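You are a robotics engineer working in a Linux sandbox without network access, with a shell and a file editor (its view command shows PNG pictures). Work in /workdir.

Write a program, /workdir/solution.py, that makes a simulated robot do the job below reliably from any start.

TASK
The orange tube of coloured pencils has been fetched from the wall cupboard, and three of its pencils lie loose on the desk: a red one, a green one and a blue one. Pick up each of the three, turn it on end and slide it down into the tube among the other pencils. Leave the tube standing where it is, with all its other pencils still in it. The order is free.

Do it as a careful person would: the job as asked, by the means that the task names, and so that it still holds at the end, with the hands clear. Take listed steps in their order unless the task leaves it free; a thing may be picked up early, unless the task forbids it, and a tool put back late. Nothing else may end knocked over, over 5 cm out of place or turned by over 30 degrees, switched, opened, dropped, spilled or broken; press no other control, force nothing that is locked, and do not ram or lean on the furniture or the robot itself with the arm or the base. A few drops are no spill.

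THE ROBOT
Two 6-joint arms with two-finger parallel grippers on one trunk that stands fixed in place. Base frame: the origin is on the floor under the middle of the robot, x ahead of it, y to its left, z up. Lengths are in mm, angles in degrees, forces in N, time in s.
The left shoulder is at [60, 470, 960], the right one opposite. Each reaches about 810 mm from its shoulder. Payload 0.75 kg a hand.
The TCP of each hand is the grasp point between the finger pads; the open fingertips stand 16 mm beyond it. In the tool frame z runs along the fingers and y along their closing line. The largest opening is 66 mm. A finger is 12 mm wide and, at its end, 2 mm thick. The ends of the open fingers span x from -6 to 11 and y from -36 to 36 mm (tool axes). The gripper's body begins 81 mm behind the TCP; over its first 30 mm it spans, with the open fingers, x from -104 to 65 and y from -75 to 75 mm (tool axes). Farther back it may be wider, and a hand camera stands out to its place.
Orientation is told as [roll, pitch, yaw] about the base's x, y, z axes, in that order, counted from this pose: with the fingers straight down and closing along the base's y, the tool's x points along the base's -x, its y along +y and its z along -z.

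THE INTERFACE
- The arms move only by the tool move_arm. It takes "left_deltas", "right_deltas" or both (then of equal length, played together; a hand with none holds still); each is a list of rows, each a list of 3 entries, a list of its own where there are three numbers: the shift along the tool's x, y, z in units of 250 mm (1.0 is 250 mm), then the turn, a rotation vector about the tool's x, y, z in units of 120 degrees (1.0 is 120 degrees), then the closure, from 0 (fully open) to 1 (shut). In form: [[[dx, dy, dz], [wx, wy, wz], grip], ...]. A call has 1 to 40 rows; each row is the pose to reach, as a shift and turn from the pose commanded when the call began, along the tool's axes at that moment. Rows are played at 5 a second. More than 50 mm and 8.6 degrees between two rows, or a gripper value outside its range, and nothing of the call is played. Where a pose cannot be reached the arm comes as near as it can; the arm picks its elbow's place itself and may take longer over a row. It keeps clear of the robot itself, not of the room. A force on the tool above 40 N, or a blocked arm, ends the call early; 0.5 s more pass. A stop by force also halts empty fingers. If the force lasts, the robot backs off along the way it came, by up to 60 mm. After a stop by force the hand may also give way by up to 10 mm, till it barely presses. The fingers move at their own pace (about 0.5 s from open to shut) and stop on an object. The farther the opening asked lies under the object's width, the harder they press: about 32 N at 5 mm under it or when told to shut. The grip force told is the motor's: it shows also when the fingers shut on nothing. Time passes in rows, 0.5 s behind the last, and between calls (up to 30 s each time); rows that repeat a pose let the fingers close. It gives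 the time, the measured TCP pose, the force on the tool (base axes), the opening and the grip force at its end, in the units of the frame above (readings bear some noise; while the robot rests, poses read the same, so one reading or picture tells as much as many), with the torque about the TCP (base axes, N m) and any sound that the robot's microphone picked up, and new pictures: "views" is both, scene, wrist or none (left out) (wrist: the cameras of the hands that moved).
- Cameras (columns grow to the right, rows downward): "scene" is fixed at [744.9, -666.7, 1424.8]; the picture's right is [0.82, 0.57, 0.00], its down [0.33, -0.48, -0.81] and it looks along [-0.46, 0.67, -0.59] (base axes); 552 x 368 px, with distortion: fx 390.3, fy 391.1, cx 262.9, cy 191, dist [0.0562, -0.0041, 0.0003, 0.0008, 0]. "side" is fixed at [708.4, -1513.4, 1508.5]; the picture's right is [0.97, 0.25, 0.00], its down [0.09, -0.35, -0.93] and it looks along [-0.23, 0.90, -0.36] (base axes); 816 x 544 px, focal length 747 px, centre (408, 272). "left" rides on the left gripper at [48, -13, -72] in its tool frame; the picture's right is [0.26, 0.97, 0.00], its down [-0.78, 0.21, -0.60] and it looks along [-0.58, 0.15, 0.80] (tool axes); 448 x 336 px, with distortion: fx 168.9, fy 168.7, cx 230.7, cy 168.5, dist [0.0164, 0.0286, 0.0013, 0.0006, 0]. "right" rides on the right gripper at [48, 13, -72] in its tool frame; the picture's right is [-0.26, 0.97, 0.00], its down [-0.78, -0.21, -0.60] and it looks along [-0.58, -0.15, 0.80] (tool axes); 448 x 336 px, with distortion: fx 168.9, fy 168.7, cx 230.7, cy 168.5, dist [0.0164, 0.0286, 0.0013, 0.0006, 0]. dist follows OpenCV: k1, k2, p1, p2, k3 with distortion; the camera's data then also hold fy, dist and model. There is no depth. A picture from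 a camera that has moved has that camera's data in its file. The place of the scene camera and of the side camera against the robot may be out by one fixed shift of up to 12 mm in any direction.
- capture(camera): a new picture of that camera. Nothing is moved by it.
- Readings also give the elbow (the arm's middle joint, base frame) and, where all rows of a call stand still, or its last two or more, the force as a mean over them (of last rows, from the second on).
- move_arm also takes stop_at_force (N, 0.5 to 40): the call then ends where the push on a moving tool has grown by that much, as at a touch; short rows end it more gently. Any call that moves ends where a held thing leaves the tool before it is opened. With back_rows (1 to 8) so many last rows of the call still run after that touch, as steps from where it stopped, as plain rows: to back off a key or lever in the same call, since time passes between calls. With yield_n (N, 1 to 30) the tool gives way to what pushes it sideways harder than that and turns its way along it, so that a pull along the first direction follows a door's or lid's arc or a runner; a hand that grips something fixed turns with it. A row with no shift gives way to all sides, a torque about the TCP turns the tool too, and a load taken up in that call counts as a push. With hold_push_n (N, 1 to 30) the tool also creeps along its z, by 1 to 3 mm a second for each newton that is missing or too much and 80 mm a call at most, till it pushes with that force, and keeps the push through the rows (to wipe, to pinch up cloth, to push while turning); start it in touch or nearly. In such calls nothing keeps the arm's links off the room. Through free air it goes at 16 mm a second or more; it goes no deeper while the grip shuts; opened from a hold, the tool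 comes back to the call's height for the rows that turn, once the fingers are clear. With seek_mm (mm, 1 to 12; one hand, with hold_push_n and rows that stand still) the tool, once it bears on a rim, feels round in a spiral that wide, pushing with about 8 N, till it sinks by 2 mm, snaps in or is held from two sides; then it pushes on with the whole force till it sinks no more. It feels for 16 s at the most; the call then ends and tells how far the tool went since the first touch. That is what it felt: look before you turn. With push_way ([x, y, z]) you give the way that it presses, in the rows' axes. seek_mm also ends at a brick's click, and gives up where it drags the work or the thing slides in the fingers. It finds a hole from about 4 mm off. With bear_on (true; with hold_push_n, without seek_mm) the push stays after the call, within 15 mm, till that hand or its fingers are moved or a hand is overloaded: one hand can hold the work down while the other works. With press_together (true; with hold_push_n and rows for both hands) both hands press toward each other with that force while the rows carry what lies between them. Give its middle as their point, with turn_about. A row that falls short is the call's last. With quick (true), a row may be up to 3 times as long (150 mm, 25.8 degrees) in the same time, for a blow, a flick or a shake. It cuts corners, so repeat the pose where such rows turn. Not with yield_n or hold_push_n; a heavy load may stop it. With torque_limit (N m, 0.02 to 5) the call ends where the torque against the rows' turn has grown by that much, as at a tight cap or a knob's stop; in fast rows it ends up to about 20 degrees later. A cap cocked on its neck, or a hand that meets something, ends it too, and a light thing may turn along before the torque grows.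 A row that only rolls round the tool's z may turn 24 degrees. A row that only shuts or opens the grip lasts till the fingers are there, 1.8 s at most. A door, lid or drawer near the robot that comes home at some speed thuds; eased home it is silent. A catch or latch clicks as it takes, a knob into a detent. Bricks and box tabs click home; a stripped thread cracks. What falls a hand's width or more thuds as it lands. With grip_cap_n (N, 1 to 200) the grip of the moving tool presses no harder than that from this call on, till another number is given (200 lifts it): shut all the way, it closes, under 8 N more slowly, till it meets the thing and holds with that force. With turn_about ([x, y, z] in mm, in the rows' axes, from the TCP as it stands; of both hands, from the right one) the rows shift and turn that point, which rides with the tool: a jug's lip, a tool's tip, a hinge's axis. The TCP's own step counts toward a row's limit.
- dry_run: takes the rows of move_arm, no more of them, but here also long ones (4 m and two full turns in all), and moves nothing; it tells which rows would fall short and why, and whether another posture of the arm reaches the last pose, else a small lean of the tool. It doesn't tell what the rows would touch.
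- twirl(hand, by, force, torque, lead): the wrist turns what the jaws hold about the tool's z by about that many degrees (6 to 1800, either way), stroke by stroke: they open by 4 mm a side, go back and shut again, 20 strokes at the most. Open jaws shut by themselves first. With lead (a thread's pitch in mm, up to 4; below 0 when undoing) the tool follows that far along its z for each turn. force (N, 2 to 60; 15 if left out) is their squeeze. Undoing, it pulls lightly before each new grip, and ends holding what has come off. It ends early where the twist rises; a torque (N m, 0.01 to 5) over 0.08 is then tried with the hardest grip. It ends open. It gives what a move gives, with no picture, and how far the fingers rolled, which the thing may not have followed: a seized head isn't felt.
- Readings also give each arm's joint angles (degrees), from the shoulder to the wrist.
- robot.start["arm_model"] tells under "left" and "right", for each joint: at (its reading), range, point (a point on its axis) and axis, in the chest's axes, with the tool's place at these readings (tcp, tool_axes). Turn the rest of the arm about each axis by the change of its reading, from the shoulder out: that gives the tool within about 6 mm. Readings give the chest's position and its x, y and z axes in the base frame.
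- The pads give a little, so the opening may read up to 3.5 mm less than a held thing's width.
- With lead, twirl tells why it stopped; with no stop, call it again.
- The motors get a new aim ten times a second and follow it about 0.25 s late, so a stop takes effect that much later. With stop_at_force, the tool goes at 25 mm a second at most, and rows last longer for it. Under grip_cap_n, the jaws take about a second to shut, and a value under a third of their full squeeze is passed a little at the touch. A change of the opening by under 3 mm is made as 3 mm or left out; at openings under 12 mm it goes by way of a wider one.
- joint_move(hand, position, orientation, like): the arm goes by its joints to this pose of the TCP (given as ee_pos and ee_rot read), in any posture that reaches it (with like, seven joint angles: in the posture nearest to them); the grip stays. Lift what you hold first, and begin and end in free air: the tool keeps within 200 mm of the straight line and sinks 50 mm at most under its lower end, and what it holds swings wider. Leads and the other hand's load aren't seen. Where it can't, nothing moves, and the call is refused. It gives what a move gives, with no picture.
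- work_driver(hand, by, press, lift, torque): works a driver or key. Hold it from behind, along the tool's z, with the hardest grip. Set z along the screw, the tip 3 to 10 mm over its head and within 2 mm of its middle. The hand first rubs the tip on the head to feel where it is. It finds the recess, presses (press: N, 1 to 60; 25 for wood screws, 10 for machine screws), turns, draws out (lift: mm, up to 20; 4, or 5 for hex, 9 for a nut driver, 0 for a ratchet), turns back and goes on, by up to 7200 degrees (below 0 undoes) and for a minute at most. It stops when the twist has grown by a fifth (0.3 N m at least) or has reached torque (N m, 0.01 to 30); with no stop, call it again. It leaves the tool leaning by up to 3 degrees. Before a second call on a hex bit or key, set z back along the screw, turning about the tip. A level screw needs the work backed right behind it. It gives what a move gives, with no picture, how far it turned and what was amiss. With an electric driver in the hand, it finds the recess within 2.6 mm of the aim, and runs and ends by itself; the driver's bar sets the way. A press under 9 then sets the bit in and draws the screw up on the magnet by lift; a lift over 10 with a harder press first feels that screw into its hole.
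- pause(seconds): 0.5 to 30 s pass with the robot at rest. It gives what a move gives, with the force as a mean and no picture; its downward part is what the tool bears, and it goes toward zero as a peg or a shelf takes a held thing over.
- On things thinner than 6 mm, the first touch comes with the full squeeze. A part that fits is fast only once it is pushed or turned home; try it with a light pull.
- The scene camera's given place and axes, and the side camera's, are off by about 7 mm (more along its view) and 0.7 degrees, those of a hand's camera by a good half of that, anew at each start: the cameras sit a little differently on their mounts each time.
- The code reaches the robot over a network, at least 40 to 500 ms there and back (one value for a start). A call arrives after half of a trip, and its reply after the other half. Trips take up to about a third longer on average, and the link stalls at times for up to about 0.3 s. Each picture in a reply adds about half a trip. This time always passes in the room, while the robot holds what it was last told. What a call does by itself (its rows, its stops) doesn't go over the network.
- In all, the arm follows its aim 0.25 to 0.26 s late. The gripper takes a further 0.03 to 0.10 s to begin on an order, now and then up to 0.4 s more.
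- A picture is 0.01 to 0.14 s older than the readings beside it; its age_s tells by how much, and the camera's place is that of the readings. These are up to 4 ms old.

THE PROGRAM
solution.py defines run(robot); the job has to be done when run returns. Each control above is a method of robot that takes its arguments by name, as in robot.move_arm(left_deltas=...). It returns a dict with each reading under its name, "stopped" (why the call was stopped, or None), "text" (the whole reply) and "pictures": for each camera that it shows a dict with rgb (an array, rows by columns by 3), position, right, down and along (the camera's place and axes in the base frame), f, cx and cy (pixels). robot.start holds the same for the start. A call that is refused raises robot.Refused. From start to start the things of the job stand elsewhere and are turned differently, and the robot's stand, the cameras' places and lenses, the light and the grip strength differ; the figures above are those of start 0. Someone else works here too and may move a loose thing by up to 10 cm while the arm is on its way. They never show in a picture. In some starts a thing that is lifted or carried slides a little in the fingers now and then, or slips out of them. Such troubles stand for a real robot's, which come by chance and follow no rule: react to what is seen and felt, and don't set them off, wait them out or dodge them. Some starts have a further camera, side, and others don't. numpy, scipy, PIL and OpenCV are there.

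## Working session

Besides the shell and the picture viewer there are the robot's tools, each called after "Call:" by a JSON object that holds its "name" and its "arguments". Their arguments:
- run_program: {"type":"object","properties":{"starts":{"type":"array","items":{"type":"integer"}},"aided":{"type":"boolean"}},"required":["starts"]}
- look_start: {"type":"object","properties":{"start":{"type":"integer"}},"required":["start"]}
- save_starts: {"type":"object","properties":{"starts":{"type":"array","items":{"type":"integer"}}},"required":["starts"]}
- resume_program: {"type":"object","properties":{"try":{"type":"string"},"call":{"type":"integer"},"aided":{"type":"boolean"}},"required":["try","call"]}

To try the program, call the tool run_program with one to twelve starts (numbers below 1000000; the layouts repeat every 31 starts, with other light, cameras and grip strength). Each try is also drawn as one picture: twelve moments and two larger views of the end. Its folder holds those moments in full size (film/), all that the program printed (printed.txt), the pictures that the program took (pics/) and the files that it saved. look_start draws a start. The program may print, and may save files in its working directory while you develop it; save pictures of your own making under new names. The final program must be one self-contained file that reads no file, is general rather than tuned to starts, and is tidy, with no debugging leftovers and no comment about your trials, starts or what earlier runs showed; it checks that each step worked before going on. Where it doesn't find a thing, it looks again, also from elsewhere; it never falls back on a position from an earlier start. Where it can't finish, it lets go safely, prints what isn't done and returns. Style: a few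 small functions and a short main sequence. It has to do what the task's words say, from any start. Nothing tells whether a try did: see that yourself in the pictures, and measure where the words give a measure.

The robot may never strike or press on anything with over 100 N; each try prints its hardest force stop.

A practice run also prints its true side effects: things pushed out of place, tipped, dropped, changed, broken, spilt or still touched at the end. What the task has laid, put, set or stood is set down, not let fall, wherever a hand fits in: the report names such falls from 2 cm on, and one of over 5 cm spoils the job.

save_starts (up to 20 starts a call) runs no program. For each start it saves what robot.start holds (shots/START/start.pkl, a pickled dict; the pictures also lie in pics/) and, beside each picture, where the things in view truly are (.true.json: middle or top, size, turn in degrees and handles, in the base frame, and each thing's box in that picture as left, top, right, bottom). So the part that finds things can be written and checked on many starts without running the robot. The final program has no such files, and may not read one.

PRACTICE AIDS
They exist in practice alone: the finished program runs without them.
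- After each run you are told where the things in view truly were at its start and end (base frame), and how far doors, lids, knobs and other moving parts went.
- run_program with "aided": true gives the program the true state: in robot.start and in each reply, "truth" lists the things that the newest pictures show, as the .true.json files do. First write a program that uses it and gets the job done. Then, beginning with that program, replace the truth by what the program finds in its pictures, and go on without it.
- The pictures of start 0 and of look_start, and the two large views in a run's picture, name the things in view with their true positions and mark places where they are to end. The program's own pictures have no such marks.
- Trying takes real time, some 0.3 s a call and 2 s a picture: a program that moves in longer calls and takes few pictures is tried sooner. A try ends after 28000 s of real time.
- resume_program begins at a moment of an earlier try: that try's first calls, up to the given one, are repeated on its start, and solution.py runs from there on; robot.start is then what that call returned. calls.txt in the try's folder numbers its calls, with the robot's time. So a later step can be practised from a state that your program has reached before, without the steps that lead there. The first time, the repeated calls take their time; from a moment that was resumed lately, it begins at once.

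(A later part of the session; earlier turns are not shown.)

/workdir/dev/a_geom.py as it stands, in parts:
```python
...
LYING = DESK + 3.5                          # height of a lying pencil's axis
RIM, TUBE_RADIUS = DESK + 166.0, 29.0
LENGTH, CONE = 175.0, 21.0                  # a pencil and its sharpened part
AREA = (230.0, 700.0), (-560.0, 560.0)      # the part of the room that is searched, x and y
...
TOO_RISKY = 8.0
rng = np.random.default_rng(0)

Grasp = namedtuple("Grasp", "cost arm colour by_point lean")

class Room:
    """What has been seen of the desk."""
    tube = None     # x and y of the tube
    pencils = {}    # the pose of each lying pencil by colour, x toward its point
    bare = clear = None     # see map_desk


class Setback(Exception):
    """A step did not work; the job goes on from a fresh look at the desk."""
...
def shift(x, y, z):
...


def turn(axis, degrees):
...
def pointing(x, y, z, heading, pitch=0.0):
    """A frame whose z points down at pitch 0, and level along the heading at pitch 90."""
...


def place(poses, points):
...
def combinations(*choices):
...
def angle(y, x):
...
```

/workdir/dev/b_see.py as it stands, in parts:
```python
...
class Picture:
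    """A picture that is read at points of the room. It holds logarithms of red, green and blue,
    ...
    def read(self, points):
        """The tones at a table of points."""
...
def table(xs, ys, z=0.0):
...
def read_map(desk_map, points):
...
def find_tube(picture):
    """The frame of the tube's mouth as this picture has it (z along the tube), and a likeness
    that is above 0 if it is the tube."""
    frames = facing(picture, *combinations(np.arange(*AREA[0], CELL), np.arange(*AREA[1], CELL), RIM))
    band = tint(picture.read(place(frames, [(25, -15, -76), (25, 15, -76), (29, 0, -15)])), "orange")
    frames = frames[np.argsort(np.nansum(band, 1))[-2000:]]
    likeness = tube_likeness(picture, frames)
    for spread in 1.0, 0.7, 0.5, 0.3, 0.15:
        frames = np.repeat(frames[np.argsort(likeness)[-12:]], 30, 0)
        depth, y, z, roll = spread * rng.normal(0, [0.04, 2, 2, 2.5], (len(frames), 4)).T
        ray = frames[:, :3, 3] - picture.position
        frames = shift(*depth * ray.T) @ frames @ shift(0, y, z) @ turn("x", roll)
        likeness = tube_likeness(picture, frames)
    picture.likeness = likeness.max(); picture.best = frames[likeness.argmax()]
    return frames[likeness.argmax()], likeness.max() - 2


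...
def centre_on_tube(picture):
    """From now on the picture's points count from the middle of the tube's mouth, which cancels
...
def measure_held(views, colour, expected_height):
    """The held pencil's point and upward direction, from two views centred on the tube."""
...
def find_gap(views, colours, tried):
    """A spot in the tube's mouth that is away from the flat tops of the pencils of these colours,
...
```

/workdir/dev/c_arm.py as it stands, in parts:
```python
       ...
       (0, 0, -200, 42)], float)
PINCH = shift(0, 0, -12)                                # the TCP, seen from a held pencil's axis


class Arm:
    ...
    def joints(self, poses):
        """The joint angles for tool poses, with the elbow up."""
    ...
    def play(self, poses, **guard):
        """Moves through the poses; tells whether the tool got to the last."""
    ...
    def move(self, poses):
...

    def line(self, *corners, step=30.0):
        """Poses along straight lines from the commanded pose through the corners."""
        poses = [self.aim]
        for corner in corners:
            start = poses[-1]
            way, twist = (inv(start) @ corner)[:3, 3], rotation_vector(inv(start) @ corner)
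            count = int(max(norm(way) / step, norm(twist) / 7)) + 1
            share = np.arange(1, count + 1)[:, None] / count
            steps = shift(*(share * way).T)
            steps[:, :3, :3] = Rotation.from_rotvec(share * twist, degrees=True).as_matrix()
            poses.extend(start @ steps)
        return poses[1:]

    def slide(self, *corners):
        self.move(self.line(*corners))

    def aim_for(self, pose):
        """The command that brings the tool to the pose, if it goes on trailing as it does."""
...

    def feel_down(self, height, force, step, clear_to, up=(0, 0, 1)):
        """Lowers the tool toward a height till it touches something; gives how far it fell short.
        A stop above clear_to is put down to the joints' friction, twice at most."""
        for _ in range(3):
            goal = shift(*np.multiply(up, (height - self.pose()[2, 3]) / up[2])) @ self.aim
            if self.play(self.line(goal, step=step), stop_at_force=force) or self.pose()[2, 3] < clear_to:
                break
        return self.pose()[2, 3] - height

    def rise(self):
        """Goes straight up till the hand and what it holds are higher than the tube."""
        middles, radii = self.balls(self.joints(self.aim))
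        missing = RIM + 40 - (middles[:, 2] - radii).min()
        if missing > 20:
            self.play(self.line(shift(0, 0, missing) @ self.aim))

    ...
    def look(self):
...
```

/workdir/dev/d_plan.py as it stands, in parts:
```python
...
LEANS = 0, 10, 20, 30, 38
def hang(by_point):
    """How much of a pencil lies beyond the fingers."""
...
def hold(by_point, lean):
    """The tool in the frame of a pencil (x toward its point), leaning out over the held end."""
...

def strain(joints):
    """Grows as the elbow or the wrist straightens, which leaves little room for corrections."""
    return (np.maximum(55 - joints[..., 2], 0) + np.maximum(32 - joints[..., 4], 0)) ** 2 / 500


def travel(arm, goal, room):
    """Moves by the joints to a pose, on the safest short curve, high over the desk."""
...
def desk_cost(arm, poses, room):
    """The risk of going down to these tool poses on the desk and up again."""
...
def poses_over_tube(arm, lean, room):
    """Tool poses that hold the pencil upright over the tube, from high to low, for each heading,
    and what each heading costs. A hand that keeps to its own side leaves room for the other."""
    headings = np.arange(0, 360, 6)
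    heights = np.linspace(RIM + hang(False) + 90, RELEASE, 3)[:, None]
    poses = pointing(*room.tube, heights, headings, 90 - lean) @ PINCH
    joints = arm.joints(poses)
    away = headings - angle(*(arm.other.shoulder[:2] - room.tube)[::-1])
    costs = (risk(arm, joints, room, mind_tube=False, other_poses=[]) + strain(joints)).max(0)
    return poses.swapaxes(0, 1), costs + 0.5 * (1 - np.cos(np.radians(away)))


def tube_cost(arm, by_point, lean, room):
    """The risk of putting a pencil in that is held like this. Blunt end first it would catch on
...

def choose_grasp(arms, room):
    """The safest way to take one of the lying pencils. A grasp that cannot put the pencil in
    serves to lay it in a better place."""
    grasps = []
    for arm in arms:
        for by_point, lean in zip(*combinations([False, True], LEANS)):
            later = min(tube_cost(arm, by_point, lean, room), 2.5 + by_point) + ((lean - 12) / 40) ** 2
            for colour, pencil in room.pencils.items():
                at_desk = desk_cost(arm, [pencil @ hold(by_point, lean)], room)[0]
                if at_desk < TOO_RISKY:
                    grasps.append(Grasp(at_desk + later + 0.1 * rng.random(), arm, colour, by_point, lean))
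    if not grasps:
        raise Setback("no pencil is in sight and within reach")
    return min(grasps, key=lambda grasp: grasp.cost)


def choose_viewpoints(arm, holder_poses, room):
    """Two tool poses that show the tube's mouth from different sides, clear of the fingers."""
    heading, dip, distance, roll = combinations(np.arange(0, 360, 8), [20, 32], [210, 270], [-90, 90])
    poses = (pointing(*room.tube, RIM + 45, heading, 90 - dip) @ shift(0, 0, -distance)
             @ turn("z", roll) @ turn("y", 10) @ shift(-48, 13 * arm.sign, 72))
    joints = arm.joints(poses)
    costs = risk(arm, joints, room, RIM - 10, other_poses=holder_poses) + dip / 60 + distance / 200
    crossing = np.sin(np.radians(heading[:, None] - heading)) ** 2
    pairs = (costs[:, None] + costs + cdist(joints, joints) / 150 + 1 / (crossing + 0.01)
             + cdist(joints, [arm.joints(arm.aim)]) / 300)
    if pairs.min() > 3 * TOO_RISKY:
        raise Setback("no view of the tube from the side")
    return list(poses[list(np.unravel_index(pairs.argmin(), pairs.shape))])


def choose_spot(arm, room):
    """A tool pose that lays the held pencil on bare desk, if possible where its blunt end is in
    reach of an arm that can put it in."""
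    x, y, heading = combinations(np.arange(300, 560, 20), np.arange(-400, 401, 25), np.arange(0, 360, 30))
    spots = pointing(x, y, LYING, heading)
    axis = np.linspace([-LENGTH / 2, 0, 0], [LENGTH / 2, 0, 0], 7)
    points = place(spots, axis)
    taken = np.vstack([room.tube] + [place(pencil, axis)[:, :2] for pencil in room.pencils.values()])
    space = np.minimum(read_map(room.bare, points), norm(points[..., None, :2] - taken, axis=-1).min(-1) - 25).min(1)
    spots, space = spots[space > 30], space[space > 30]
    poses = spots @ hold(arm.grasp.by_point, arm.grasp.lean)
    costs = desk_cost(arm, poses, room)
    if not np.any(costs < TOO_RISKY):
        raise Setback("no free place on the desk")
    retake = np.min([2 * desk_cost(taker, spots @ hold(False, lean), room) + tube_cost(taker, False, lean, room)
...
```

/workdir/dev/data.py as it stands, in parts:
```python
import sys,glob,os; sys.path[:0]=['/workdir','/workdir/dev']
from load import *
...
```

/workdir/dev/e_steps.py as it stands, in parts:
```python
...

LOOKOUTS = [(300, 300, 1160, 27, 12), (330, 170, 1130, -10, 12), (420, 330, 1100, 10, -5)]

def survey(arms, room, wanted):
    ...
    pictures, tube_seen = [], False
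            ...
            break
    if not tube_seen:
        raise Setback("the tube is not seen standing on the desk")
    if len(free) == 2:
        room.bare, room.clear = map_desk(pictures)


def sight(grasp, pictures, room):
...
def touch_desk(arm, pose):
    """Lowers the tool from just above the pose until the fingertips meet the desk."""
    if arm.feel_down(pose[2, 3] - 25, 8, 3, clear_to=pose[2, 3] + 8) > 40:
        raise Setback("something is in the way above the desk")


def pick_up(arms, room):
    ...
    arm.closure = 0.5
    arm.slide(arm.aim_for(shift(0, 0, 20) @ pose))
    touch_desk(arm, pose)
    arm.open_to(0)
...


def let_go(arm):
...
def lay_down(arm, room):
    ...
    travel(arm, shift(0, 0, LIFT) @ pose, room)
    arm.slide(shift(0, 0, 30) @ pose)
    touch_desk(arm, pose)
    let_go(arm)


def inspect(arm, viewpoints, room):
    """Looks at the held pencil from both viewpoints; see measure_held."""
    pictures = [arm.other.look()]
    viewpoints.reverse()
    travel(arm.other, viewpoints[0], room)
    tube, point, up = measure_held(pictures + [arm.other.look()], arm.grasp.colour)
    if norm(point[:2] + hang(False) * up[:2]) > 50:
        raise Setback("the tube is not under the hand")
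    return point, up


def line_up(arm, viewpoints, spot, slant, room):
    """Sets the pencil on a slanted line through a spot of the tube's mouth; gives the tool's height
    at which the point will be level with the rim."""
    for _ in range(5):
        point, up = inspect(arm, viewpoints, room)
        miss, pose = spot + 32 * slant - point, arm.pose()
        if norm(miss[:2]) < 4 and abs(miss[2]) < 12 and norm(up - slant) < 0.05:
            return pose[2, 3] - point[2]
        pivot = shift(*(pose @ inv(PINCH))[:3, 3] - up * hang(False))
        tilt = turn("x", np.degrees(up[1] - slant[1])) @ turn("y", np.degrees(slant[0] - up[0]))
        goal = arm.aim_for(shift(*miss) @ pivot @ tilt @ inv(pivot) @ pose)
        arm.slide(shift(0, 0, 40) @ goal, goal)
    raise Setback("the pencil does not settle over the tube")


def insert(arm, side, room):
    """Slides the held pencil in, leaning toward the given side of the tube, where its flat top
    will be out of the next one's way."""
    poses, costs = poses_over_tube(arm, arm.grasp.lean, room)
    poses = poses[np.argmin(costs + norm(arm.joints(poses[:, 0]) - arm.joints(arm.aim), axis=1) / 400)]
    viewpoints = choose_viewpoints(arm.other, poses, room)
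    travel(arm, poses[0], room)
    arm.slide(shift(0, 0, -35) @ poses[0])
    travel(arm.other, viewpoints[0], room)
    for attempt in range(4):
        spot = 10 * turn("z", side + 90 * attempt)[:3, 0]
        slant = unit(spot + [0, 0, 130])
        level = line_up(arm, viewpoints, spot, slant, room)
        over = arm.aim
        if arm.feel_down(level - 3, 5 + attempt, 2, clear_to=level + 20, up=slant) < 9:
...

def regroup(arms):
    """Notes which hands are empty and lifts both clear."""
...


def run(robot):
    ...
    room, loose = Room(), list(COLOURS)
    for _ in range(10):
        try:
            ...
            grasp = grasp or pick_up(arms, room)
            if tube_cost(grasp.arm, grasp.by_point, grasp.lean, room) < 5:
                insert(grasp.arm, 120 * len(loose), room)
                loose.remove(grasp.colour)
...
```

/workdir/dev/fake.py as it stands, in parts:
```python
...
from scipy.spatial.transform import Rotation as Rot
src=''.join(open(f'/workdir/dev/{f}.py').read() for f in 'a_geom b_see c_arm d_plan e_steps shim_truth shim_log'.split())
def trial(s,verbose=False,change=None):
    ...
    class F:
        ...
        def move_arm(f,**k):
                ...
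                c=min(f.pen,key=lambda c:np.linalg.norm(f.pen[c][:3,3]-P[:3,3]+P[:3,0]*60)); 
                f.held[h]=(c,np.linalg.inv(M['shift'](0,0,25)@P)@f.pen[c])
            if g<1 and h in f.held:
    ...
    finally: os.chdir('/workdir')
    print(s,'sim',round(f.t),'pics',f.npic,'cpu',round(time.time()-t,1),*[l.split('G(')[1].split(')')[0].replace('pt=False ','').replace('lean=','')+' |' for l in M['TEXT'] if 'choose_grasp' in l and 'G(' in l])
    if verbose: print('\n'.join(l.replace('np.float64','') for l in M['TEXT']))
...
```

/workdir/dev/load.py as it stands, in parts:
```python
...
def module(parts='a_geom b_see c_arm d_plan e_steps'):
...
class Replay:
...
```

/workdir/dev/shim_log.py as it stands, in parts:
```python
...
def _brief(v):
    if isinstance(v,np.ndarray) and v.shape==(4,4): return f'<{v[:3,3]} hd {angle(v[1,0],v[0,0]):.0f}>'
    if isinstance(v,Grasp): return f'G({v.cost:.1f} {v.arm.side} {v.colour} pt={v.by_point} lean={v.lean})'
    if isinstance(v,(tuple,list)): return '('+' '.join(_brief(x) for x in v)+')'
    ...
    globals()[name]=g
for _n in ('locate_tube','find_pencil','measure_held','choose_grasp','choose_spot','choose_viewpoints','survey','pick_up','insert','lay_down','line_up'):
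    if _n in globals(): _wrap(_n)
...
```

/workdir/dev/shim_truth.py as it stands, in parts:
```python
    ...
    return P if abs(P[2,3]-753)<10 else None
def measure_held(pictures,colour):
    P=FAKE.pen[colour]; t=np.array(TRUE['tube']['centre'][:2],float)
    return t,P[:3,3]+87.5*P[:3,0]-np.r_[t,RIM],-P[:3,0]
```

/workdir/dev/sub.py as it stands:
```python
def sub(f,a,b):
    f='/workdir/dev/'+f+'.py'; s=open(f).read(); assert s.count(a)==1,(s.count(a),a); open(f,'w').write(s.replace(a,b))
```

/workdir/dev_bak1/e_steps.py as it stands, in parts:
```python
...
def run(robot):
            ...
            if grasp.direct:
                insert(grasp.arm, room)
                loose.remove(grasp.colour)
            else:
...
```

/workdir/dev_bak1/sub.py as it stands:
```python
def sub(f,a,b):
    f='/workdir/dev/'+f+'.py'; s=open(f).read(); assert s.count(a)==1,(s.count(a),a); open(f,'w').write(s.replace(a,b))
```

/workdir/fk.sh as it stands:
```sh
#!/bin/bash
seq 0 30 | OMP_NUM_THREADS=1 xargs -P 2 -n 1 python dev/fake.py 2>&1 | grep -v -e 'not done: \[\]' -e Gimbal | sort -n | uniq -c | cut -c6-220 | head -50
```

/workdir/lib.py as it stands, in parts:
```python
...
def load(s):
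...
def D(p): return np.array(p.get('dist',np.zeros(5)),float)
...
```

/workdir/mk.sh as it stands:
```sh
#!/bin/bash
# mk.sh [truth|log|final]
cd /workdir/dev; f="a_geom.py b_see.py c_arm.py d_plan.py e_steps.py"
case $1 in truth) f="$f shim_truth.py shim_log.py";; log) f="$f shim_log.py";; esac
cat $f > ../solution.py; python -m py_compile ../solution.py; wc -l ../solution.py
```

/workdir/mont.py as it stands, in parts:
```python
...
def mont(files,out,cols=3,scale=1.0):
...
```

View /workdir/v/a.png

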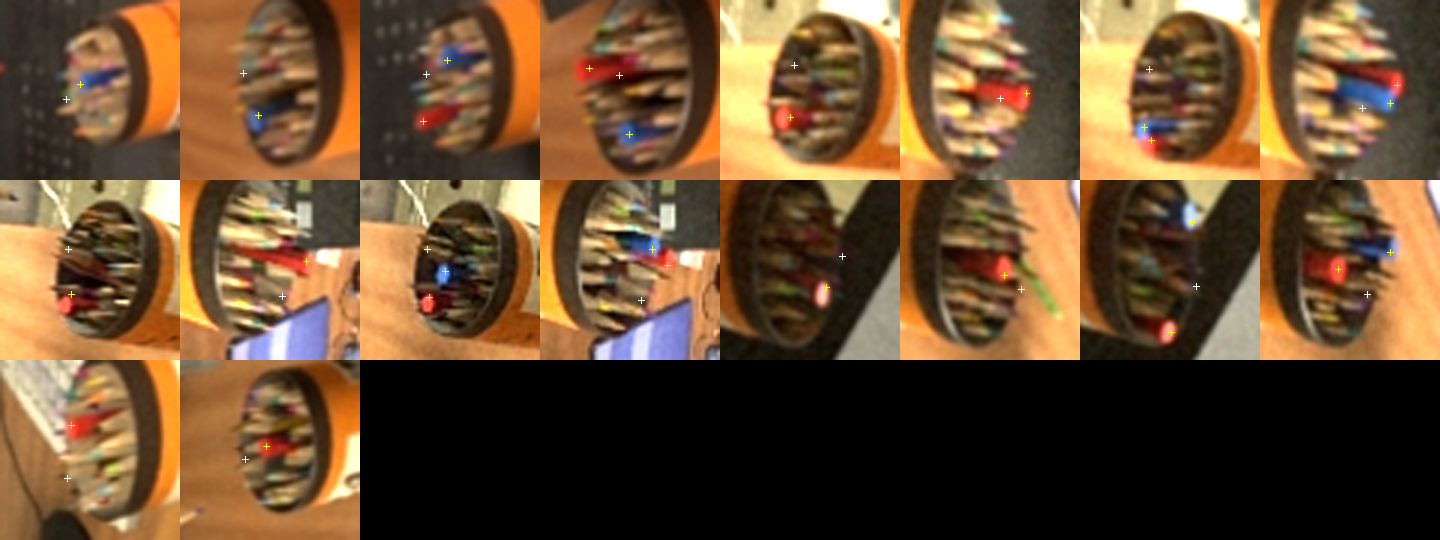

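```bash
cd /workdir && python - <<'E'
import sys; sys.path.insert(0,'/workdir/dev')
from sub import sub
sub('b_see','likeness.max() - 2','likeness.max() - 1.9')
s=open('dev/c_arm.py').read()
a=s.index('    def feel_down'); b=s.index('    def rise')
s=s[:a]+'''    def ease_down(self, height, step):
        """Goes on down to a height in short steps; gives False as soon as the tool falls behind,
        which tells a light resistance better than the force reading does."""
        lag = self.pose()[2, 3] - self.aim[2, 3]
        for pose in self.line(shift(0, 0, height - self.pose()[2, 3]) @ self.aim, step=step):
            self.slide(pose, step=SLOW)
            if self.pose()[2, 3] - self.aim[2, 3] > lag + 7:
                return False
        return True

'''+s[b:]
s=s.replace('''    def slide(self, *corners):
        self.move(self.line(*corners))''','''    def slide(self, *corners, step=BRISK):
        self.move(self.line(*corners, step=step))''').replace("step=30.0","step=BRISK")
s=s.replace('''held pencil's axis
''','''held pencil's axis
BRISK, SLOW = 30.0, 6.0                                 # mm a row; after slow rows the lag is steady
''',1)
open('dev/c_arm.py','w').write(s)
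sub('d_plan','def strain(joints):','def strain(joints, easy_elbow=55):')
sub('d_plan','np.maximum(55 - joints[..., 2], 0)','np.maximum(easy_elbow - joints[..., 2], 0)')
sub('d_plan','mind_tube=False, other_poses=[]) + strain(joints))','mind_tube=False, other_poses=[]) + strain(joints, 80))')
sub('e_steps','''    if not tube_seen:
        raise Setback("the tube is not seen standing on the desk")
    if len(free) == 2:
''','''    if len(free) == 2:
        if not tube_seen:
            raise Setback("the tube is not seen standing on the desk")
''')
sub('e_steps','''    if arm.feel_down(pose[2, 3] - 25, 8, 3, clear_to=pose[2, 3] + 8) > 40:
        raise Setback("something is in the way above the desk")
''','''    for force in 8, 12, 16:
        arm.slide(arm.aim_for(shift(0, 0, 16) @ pose), step=SLOW)
        arm.play(arm.line(shift(0, 0, -40) @ arm.aim, step=3), stop_at_force=force)
        if arm.pose()[2, 3] < pose[2, 3] + 9:
            return
        arm.slide(shift(0, 0, 60) @ pose, shift(0, 0, 35) @ pose, step=SLOW)
    raise Setback("something is in the way above the desk")
''')
sub('e_steps','''    arm.slide(arm.aim_for(shift(0, 0, 20) @ pose))
''','')
sub('e_steps','''    arm.slide(shift(0, 0, 30) @ pose)
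''','''    arm.slide(shift(0, 0, 35) @ pose)
''')
s=open('dev/e_steps.py').read()
a=s.index('def inspect'); b=s.index('def regroup')
s=s[:a]+'''def inspect(arm, viewpoints, room):
    """Looks from both viewpoints; gives the views, the held pencil's point and its direction."""
    views = [centre_on_tube(arm.other.look())]
    viewpoints.reverse()
    travel(arm.other, viewpoints[0], room)
    views.append(centre_on_tube(arm.other.look()))
    pinch = (arm.pose() @ inv(PINCH))[:3, 3]
    point, up = measure_held(views, arm.grasp.colour, pinch[2] - hang(False) - RIM)
    offset = (point + hang(False) * up)[:2]
    if norm(offset) > 50:
        room.tube = pinch[:2] - offset
        raise Setback("the tube is not under the hand")
    return views, point, up


def line_up(arm, viewpoints, tried, room):
    """Sets the pencil upright over a gap in the tube, and adds the gap to those tried. Gives the
    tool's height at which the point will be level with the rim."""
    views, point, up = inspect(arm, viewpoints, room)
    tried.append(find_gap(views, room.inserted, tried))
    for _ in range(5):
        miss, pose = tried[-1] + [0, 0, 32] - point, arm.pose()
        if norm(miss[:2]) < 5 and abs(miss[2]) < 15 and norm(up[:2]) < 0.05:
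            return pose[2, 3] - point[2]
        pivot = shift(*(pose @ inv(PINCH))[:3, 3] - up * hang(False))
        upright = pivot @ turn("x", angle(up[1], up[2])) @ turn("y", -angle(up[0], up[2])) @ inv(pivot)
        goal = arm.aim_for(shift(*miss) @ upright @ pose)
        arm.slide(shift(0, 15, 35) @ goal, goal, step=SLOW)
        views, point, up = inspect(arm, viewpoints, room)
    raise Setback("the pencil does not settle over the tube")


def insert(arm, room):
    poses, costs = poses_over_tube(arm, arm.grasp.lean, room)
    poses = poses[np.argmin(costs + norm(arm.joints(poses[:, 0]) - arm.joints(arm.aim), axis=1) / 400)]
    viewpoints = choose_viewpoints(arm.other, poses, room)
    travel(arm, shift(0, 15, 0) @ poses[0], room)
    arm.slide(shift(0, 0, -45) @ poses[0], step=SLOW)
    travel(arm.other, viewpoints[0], room)
    tried = []
    for _ in range(3):
        level = line_up(arm, viewpoints, tried, room)
        over = arm.aim
        if arm.ease_down(level, 8):
            _, point, up = inspect(arm, viewpoints, room)
            entered = norm(point[:2]) < TUBE_RADIUS - 8 and norm(up[:2]) < 0.1
            if entered and arm.ease_down(level - 15, 8) and arm.ease_down(poses[-1][2, 3], 20):
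                let_go(arm)
                arm.other.look(), arm.look()
                return
        arm.slide(over, shift(0, 0, 35) @ over, over, step=SLOW)
    raise Setback(f"the {arm.grasp.colour} pencil does not go in")


'''+s[b:]
s=s.replace("insert(grasp.arm, 120 * len(loose), room)","insert(grasp.arm, room)\n                room.inserted += (grasp.colour,)").replace("range(10)","range(8)")
s=s.replace("[(300, 300, 1160, 27, 12), (330, 170, 1130, -10, 12), (420, 330, 1100, 10, -5)]","[(300, 300, 1160, 27, 12), (400, 240, 1170, 27, 28), (360, 170, 1130, -15, 12)]")
open('dev/e_steps.py','w').write(s)
sub('a_geom','''    bare = clear = None     # see map_desk
''','''    inserted = ()   # the colours that are in the tube
    bare = clear = None     # see map_desk
''')
sub('shim_truth','def measure_held(pictures,colour):','def centre_on_tube(p): return p\ndef find_gap(*a): return np.zeros(3)\ndef measure_held(pictures,colour,h):')
sub('shim_truth','return t,P[:3,3]','return P[:3,3]')
sub('shim_log',"'measure_held','choose_grasp'","'measure_held','find_gap','choose_grasp'")
sub('fake',"M['shift'](0,0,25)@P","M['shift'](0,0,24)@P")
sub('d_plan','''    if pairs.min() > 3 * TOO_RISKY:''','''    room.view_cost = pairs.min()
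    if pairs.min() > 3 * TOO_RISKY:''')
sub('fake',"round(time.time()-t,1),","round(time.time()-t,1),'view',M['ROOM'][0].view_cost.round(1),")
E
python dev/t_reach.py | head -6; ./fk.sh; cat > dev/t_cover.py <<'E'
from data import *
import cv2
from mont import mont
m=module(); st,T=lib.load(0); ims=[]
P=m.table(np.arange(*m.AREA[0],3.),np.arange(*m.AREA[1],3.),750)
for x,y,z,roll,pitch in m.LOOKOUTS:
    im=np.zeros(P.shape,np.uint8)
    for k,side in enumerate(('left','right')):
        a=m.Arm(Replay(st),side); p=m.Picture(Replay(st),side); G=m.shift(x,y*a.sign,z)@m.turn('x',-roll*a.sign)@m.turn('y',180-pitch)@m.turn('z',15*a.sign); D=G@m.inv(a.pose())
        p.position=m.place(D,[p.position])[0]; p.axes=p.axes@D[:3,:3].T; im[...,k+1]=np.isfinite(p.read(P)[...,0])*200
    print(a.joints(G).round()); im[abs(P[...,0]-595)<1.6]=255; im[abs(P[...,0]-285)<1.6]=255; ims.append(im[::-1,::-1].copy())
mont(ims,'/workdir/v/a.png',3,1.0)
E
python dev/t_cover.py
```

```text
0 [532.  -1.] | l 63(63 c0.9) 41(50 c2.2) -- | r 64(64 c0.9) 42(50 c2.2) --
3 [527. 175.] | l 96(82 c0.2) 80(77 c0.3) 59(61 c1.0) | r -- -- --
4 [359. 208.] | l 125(87 c0.0) 110(82 c0.0) 93(79 c0.0) | r -- -- --
5 [505. 119.] | l 93(78 c0.2) 77(77 c0.3) 55(57 c1.4) | r 30(35 c5.5) -- --
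7 [498.  -2.] | l 69(72 c0.5) 53(56 c1.5) -- | r 72(72 c0.5) 54(57 c1.4) --
8 [514. 223.] | l 103(82 c0.1) 88(79 c0.2) 68(71 c0.5) | r -- -- --
 1 0 sim 246 pics 45 cpu 1.9 view 6.2 1.0 right blue 0 | 1.1 left red 0 | 4.0 right green pt=True 10 | 1.0 right green 0 |
 5 not done: ['green', 'blue']
 1 1 sim 175 pics 39 cpu 1.3 view 5.6 0.2 left red 10 | 0.2 right blue 10 | 3.5 right green 0 |
 1 2 sim 182 pics 39 cpu 1.4 view 5.5 0.1 left red 20 | 0.3 right blue 0 | 0.9 right green 0 |
 1 3 sim 273 pics 54 cpu 2.7 view 6.4 0.8 left red 20 | 2.6 right blue 10 | 2.5 right blue 10 | 2.5 right blue 10 | 2.6 right blue 10 | 2.6 right blue 10 | 2.5 right blue 10 | 2.6 right blue 10 |
 1 4 sim 274 pics 54 cpu 2.5 view 5.8 1.1 left red 38 | 2.6 right blue 10 | 2.5 right blue 10 | 2.5 right blue 10 | 2.6 right blue 10 | 2.6 right blue 10 | 2.5 right blue 10 | 2.6 right blue 10 |
 1 5 sim 275 pics 54 cpu 2.7 view 6.1 0.4 left red 10 | 2.6 right blue 10 | 2.6 right blue 10 | 2.6 right blue 10 | 2.6 right blue 10 | 2.6 right blue 10 | 2.6 right blue 10 | 2.6 right blue 10 |
 1 6 sim 206 pics 45 cpu 1.5 view 5.9 0.3 right blue 10 | 0.4 left red 0 | 4.1 right green pt=True 20 | 0.4 right green 0 |
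 1 7 sim 209 pics 45 cpu 1.3 view 5.9 0.6 right blue 0 | 0.7 left red 0 | 4.1 right green pt=True 20 | 0.7 right green 0 |
 1 8 sim 274 pics 54 cpu 2.7 view 6.7 2.1 left red 38 | 2.6 right blue 10 | 2.5 right blue 10 | 2.5 right blue 10 | 2.6 right blue 10 | 2.6 right blue 10 | 2.5 right blue 10 | 2.6 right blue 10 |
 1 9 sim 229 pics 45 cpu 1.3 view 6.0 0.7 right blue 0 | 1.1 left red 0 | 4.1 right green pt=True 20 | 0.7 right green 0 |
 1 10 sim 206 pics 45 cpu 1.2 view 5.7 0.2 left red 10 | 0.4 right blue 0 | 4.0 right green pt=True 10 | 0.4 right green 0 |
 1 11 sim 176 pics 39 cpu 1.5 view 5.7 0.3 left red 10 | 0.4 right blue 0 | 1.2 right green 0 |
 1 12 sim 205 pics 45 cpu 1.2 view 5.6 0.2 right blue 10 | 0.2 left red 10 | 4.0 right green pt=True 10 | 0.3 right green 10 |
 1 13 sim 207 pics 45 cpu 1.8 view 5.9 0.5 right blue 0 | 0.5 left red 0 | 4.1 right green pt=True 20 | 0.5 right green 0 |
 1 14 sim 206 pics 45 cpu 1.2 view 5.6 0.1 left red 10 | 0.3 right blue 0 | 4.0 right green pt=True 10 | 0.3 right green 0 |
 1 15 sim 205 pics 45 cpu 1.8 view 5.7 0.3 left red 10 | 0.4 right blue 0 | 4.0 right green pt=True 10 | 0.4 right green 0 |
 1 16 sim 212 pics 45 cpu 1.2 view 5.5 0.1 left red 10 | 0.5 right blue 0 | 4.0 right green pt=True 10 | 0.5 right green 0 |
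 1 17 sim 207 pics 45 cpu 1.2 view 5.7 0.4 left red 10 | 0.5 right blue 0 | 4.0 right green pt=True 10 | 0.4 right green 0 |
 1 18 sim 206 pics 45 cpu 1.8 view 5.6 0.2 left red 20 | 1.0 right blue 0 | 4.0 right green pt=True 10 | 1.0 right green 0 |
 1 19 sim 259 pics 51 cpu 1.4 view 5.9 0.3 left red 20 | 2.6 right blue 10 | 0.5 left blue 30 | 4.1 right green pt=True 10 | 0.4 left green 20 |
 1 20 sim 212 pics 45 cpu 1.8 view 5.6 0.1 left red 20 | 0.3 right blue 0 | 4.0 right green pt=True 10 | 0.4 right green 0 |
 1 21 sim 205 pics 45 cpu 1.3 view 5.6 0.1 right blue 10 | 0.4 left red 0 | 4.0 right green pt=True 10 | 0.2 right green 0 |
 1 22 sim 178 pics 39 cpu 1.0 view 5.5 0.1 right blue 10 | 0.2 left red 10 | 1.0 right green 0 |
 1 23 sim 205 pics 45 cpu 1.4 view 5.5 0.1 right blue 10 | 0.4 left red 0 | 4.0 right green pt=True 10 | 0.2 right green 0 |
 1 24 sim 206 pics 45 cpu 1.2 view 5.5 0.1 left red 10 | 0.2 right blue 10 | 4.0 right green pt=True 10 | 0.2 right green 0 |
 1 25 sim 215 pics 45 cpu 1.2 view 5.9 0.5 left red 0 | 1.4 right blue 0 | 4.1 right green pt=True 10 | 1.4 right green 0 |
 1 26 sim 206 pics 45 cpu 1.2 view 5.7 0.2 left red 10 | 0.4 right blue 0 | 4.0 right green pt=True 10 | 0.4 right green 0 |
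 1 27 sim 205 pics 45 cpu 1.2 view 5.7 0.2 right blue 10 | 0.3 left red 0 | 4.1 right green pt=True 10 | 0.3 right green 0 |
 1 28 sim 275 pics 54 cpu 1.9 view 6.0 0.5 left red 30 | 2.6 right blue 10 | 2.5 right blue 10 | 2.5 right blue 10 | 2.6 right blue 10 | 2.6 right blue 10 | 2.6 right blue 10 | 2.6 right blue 10 |
 1 29 sim 205 pics 45 cpu 1.4 view 5.7 0.3 left red 10 | 0.8 right blue 0 | 4.0 right green pt=True 10 | 0.7 right green 0 |
 1 30 sim 297 pics 63 cpu 1.8 view 6.7 2.1 left red 38 | 2.5 right blue 10 | 2.5 right blue 10 | 2.6 right blue 0 | 0.5 left blue 30 | 4.1 right green pt=True 10 | 0.3 left green 20 |
[ 22. -14.  89.  20.  83.  12.]
[31. -1. 79.  6. 64. 22.]
[ 54.  29.  43. -20. 112.  30.]
```

View /workdir/v/a.png

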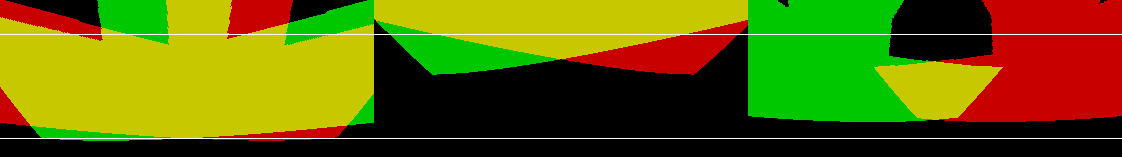

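```bash
cd /workdir && python - <<'E'
import sys; sys.path.insert(0,'/workdir/dev')
from sub import sub
sub('a_geom','by_point lean")','by_point lean tries")')
s=open('dev/d_plan.py').read()
a=s.index('def choose_grasp'); b=s.index('def choose_viewpoints'); c=s.index('def choose_spot')
s=s[:a]+'''def free_spots(arms, room):
    """Poses for a pencil on bare desk, and what it costs to go on from each."""
    x, y, heading = combinations(np.arange(310, 560, 15), np.arange(-350, 351, 25), np.arange(0, 360, 30))
    spots = pointing(x, y, LYING, heading)
    axis = np.linspace([-LENGTH / 2, 0, 0], [LENGTH / 2, 0, 0], 7)
    points = place(spots, axis)
    taken = np.vstack([room.tube] + [place(pencil, axis)[:, :2] for pencil in room.pencils.values()])
    apart = norm(points[..., None, :2] - taken, axis=-1).min(-1)
    space = np.minimum(read_map(room.bare, points), apart - 25).min(1)
    spots, space = spots[space > 25], space[space > 25]
    if not len(spots):
        raise Setback("no free place is seen on the desk")
    retake = np.min([2 * desk_cost(arm, spots @ hold(False, lean), room) + tube_cost(arm, False, lean, room)
                     for arm in arms for lean in (0, 20)], 0)
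    return spots, np.minimum(retake, 2 * TOO_RISKY) + np.maximum(70 - space, 0) / 30


def choose_grasp(arms, room):
    """The safest way to take one of the lying pencils. A grasp gets two tries at the tube, or none
    if it only serves to lay the pencil in a better place."""
    spots, onward = free_spots(arms, room)
    grasps = []
    for arm in arms:
        for by_point, lean in zip(*combinations([False, True], LEANS)):
            direct = tube_cost(arm, by_point, lean, room)
            detour = 2 + (desk_cost(arm, spots @ hold(by_point, lean), room) + onward).min()
            for colour, pencil in room.pencils.items():
                at_desk = desk_cost(arm, [pencil @ hold(by_point, lean)], room)[0]
                cost = at_desk + min(direct, detour) + ((lean - 12) / 40) ** 2 + 0.1 * rng.random()
                if at_desk < TOO_RISKY and cost < 3 * TOO_RISKY:
                    grasps.append(Grasp(cost, arm, colour, by_point, lean, 2 * (direct < detour)))
    if not grasps:
        raise Setback("no pencil is in sight and within reach")
    return min(grasps, key=lambda grasp: grasp.cost)


def choose_spot(arm, room):
    """A tool pose that lays the held pencil where it is easy to go on from."""
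    spots, onward = free_spots((arm, arm.other), room)
    poses = spots @ hold(arm.grasp.by_point, arm.grasp.lean)
    costs = desk_cost(arm, poses, room)
    if costs.min() > TOO_RISKY:
        raise Setback("no free place on the desk is in reach")
    swing = norm(arm.joints(poses) - arm.joints(arm.aim), axis=1) / 300
    return poses[np.argmin(np.where(costs > TOO_RISKY, np.inf, costs + onward + swing))]


'''+s[b:c]
open('dev/d_plan.py','w').write(s)
sub('e_steps','''            if tube_cost(grasp.arm, grasp.by_point, grasp.lean, room) < 5:
''','''            if grasp.tries and tube_cost(grasp.arm, False, grasp.lean, room) < TOO_RISKY:
                grasp.arm.grasp = grasp._replace(tries=grasp.tries - 1)
''')
sub('e_steps',"(400, 240, 1170, 27, 28), (360, 170, 1130, -15, 12)","(320, 230, 1170, 27, 20), (330, 220, 1130, -5, 8)")
sub('shim_log',' lean={v.lean})',' lean={v.lean} t{v.tries})')
sub('fake',".replace('lean=','')",".replace('lean=','').replace(' t2','').replace('right','R').replace('left','L').replace('=True','')")
E
./fk.sh | cut -d' ' -f3,5,9,12-; ./mk.sh log
```

```text
0 246 2.4 1.1 R blue 0 | 1.1 L red 0 | 3.7 R green pt 10 t0 | 1.0 R green 0 |
1 202 3.0 0.1 L red 10 | 0.2 R blue 10 | 3.1 R green pt 10 t0 | 0.2 R green 10 |
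2 180 1.5 0.1 L red 10 | 0.3 R blue 10 | 0.9 R green 0 |
3 255 2.5 0.8 L red 20 | 3.4 R green pt 10 t0 | 0.5 L green 20 | 3.7 R blue pt 0 t0 | 0.4 L blue 20 |
4 256 2.3 1.0 L red 38 | 3.9 R green pt 10 t0 | 0.2 L green 20 | 3.8 R blue pt 0 t0 | 0.2 L blue 20 |
5 262 2.1 0.3 L red 10 | 4.7 R green pt 38 t0 | 0.6 L green 20 | 4.9 R blue pt 0 t0 | 0.7 L blue 20 |
6 206 2.1 0.4 R blue 10 | 0.4 L red 0 | 3.2 R green pt 10 t0 | 0.4 R green 0 |
7 210 1.7 0.7 R blue 0 | 0.7 L red 0 | 3.3 R green pt 10 t0 | 0.6 R green 0 |
8 254 2.3 2.1 L red 38 | 3.1 R green pt 10 t0 | 0.3 L green 10 | 3.4 R blue pt 0 t0 | 0.3 L blue 20 |
9 229 1.8 0.8 R blue 0 | 1.1 L red 0 | 3.5 R green pt 10 t0 | 0.7 R green 0 |
10 206 2.6 0.2 L red 10 | 0.4 R blue 0 | 3.0 R green pt 10 t0 | 0.3 R green 0 |
11 177 1.4 0.3 L red 10 | 0.4 R blue 0 | 1.2 R green 0 |
12 203 1.8 0.2 L red 10 | 0.2 R blue 10 | 3.1 R green pt 10 t0 | 0.3 R green 0 |
13 208 2.4 0.5 R blue 0 | 0.5 L red 0 | 3.2 R green pt 10 t0 | 0.4 R green 0 |
14 203 1.7 0.1 L red 10 | 0.3 R blue 0 | 3.3 R green pt 10 t0 | 0.3 R green 0 |
15 206 2.6 0.2 L red 10 | 0.4 R blue 0 | 3.2 R green pt 10 t0 | 0.4 R green 0 |
16 213 1.8 0.1 L red 10 | 0.5 R blue 0 | 3.1 R green pt 10 t0 | 0.5 R green 0 |
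17 208 2.0 0.3 L red 10 | 0.5 R blue 0 | 3.3 R green pt 10 t0 | 0.5 R green 0 |
18 208 2.4 0.2 L red 10 | 1.0 R blue 0 | 3.8 R green pt 10 t0 | 1.0 R green 0 |
19 261 2.0 0.3 L red 20 | 3.3 R blue 20 t0 | 0.6 L blue 0 | 3.5 R green pt 10 t0 | 0.3 L green 20 |
20 213 2.4 0.1 L red 10 | 0.3 R blue 0 | 3.2 R green pt 10 t0 | 0.3 R green 0 |
21 205 1.8 0.1 R blue 10 | 0.4 L red 0 | 3.1 R green pt 10 t0 | 0.1 R green 10 |
22 176 1.9 0.1 R blue 10 | 0.2 L red 10 | 1.0 R green 0 |
23 205 1.9 0.1 R blue 10 | 0.4 L red 0 | 3.1 R green pt 10 t0 | 0.1 R green 10 |
24 205 2.4 0.1 L red 10 | 0.1 R blue 10 | 3.2 R green pt 10 t0 | 0.2 R green 0 |
25 214 2.5 0.5 L red 10 | 1.4 R blue 0 | 4.1 R green pt 10 t0 | 1.4 R green 0 |
26 206 2.3 0.2 L red 10 | 0.4 R blue 0 | 3.0 R green pt 10 t0 | 0.3 R green 0 |
27 205 1.8 0.3 R blue 10 | 0.4 L red 10 | 3.2 R green pt 10 t0 | 0.3 R green 0 |
28 258 2.3 0.5 L red 30 | 3.9 R blue 30 t0 | 0.3 L blue 20 | 3.4 R green pt 10 t0 | 0.3 L green 20 |
29 207 2.2 0.3 L red 10 | 0.8 R blue 0 | 3.6 R green pt 10 t0 | 0.7 R green 0 |
30 237 2.1 2.0 L red 38 | 3.3 R green pt 20 t0 | 0.3 L green 10 | 4.1 R blue pt 10 t0 | 0.2 L blue 20 |
877 ../solution.py
```

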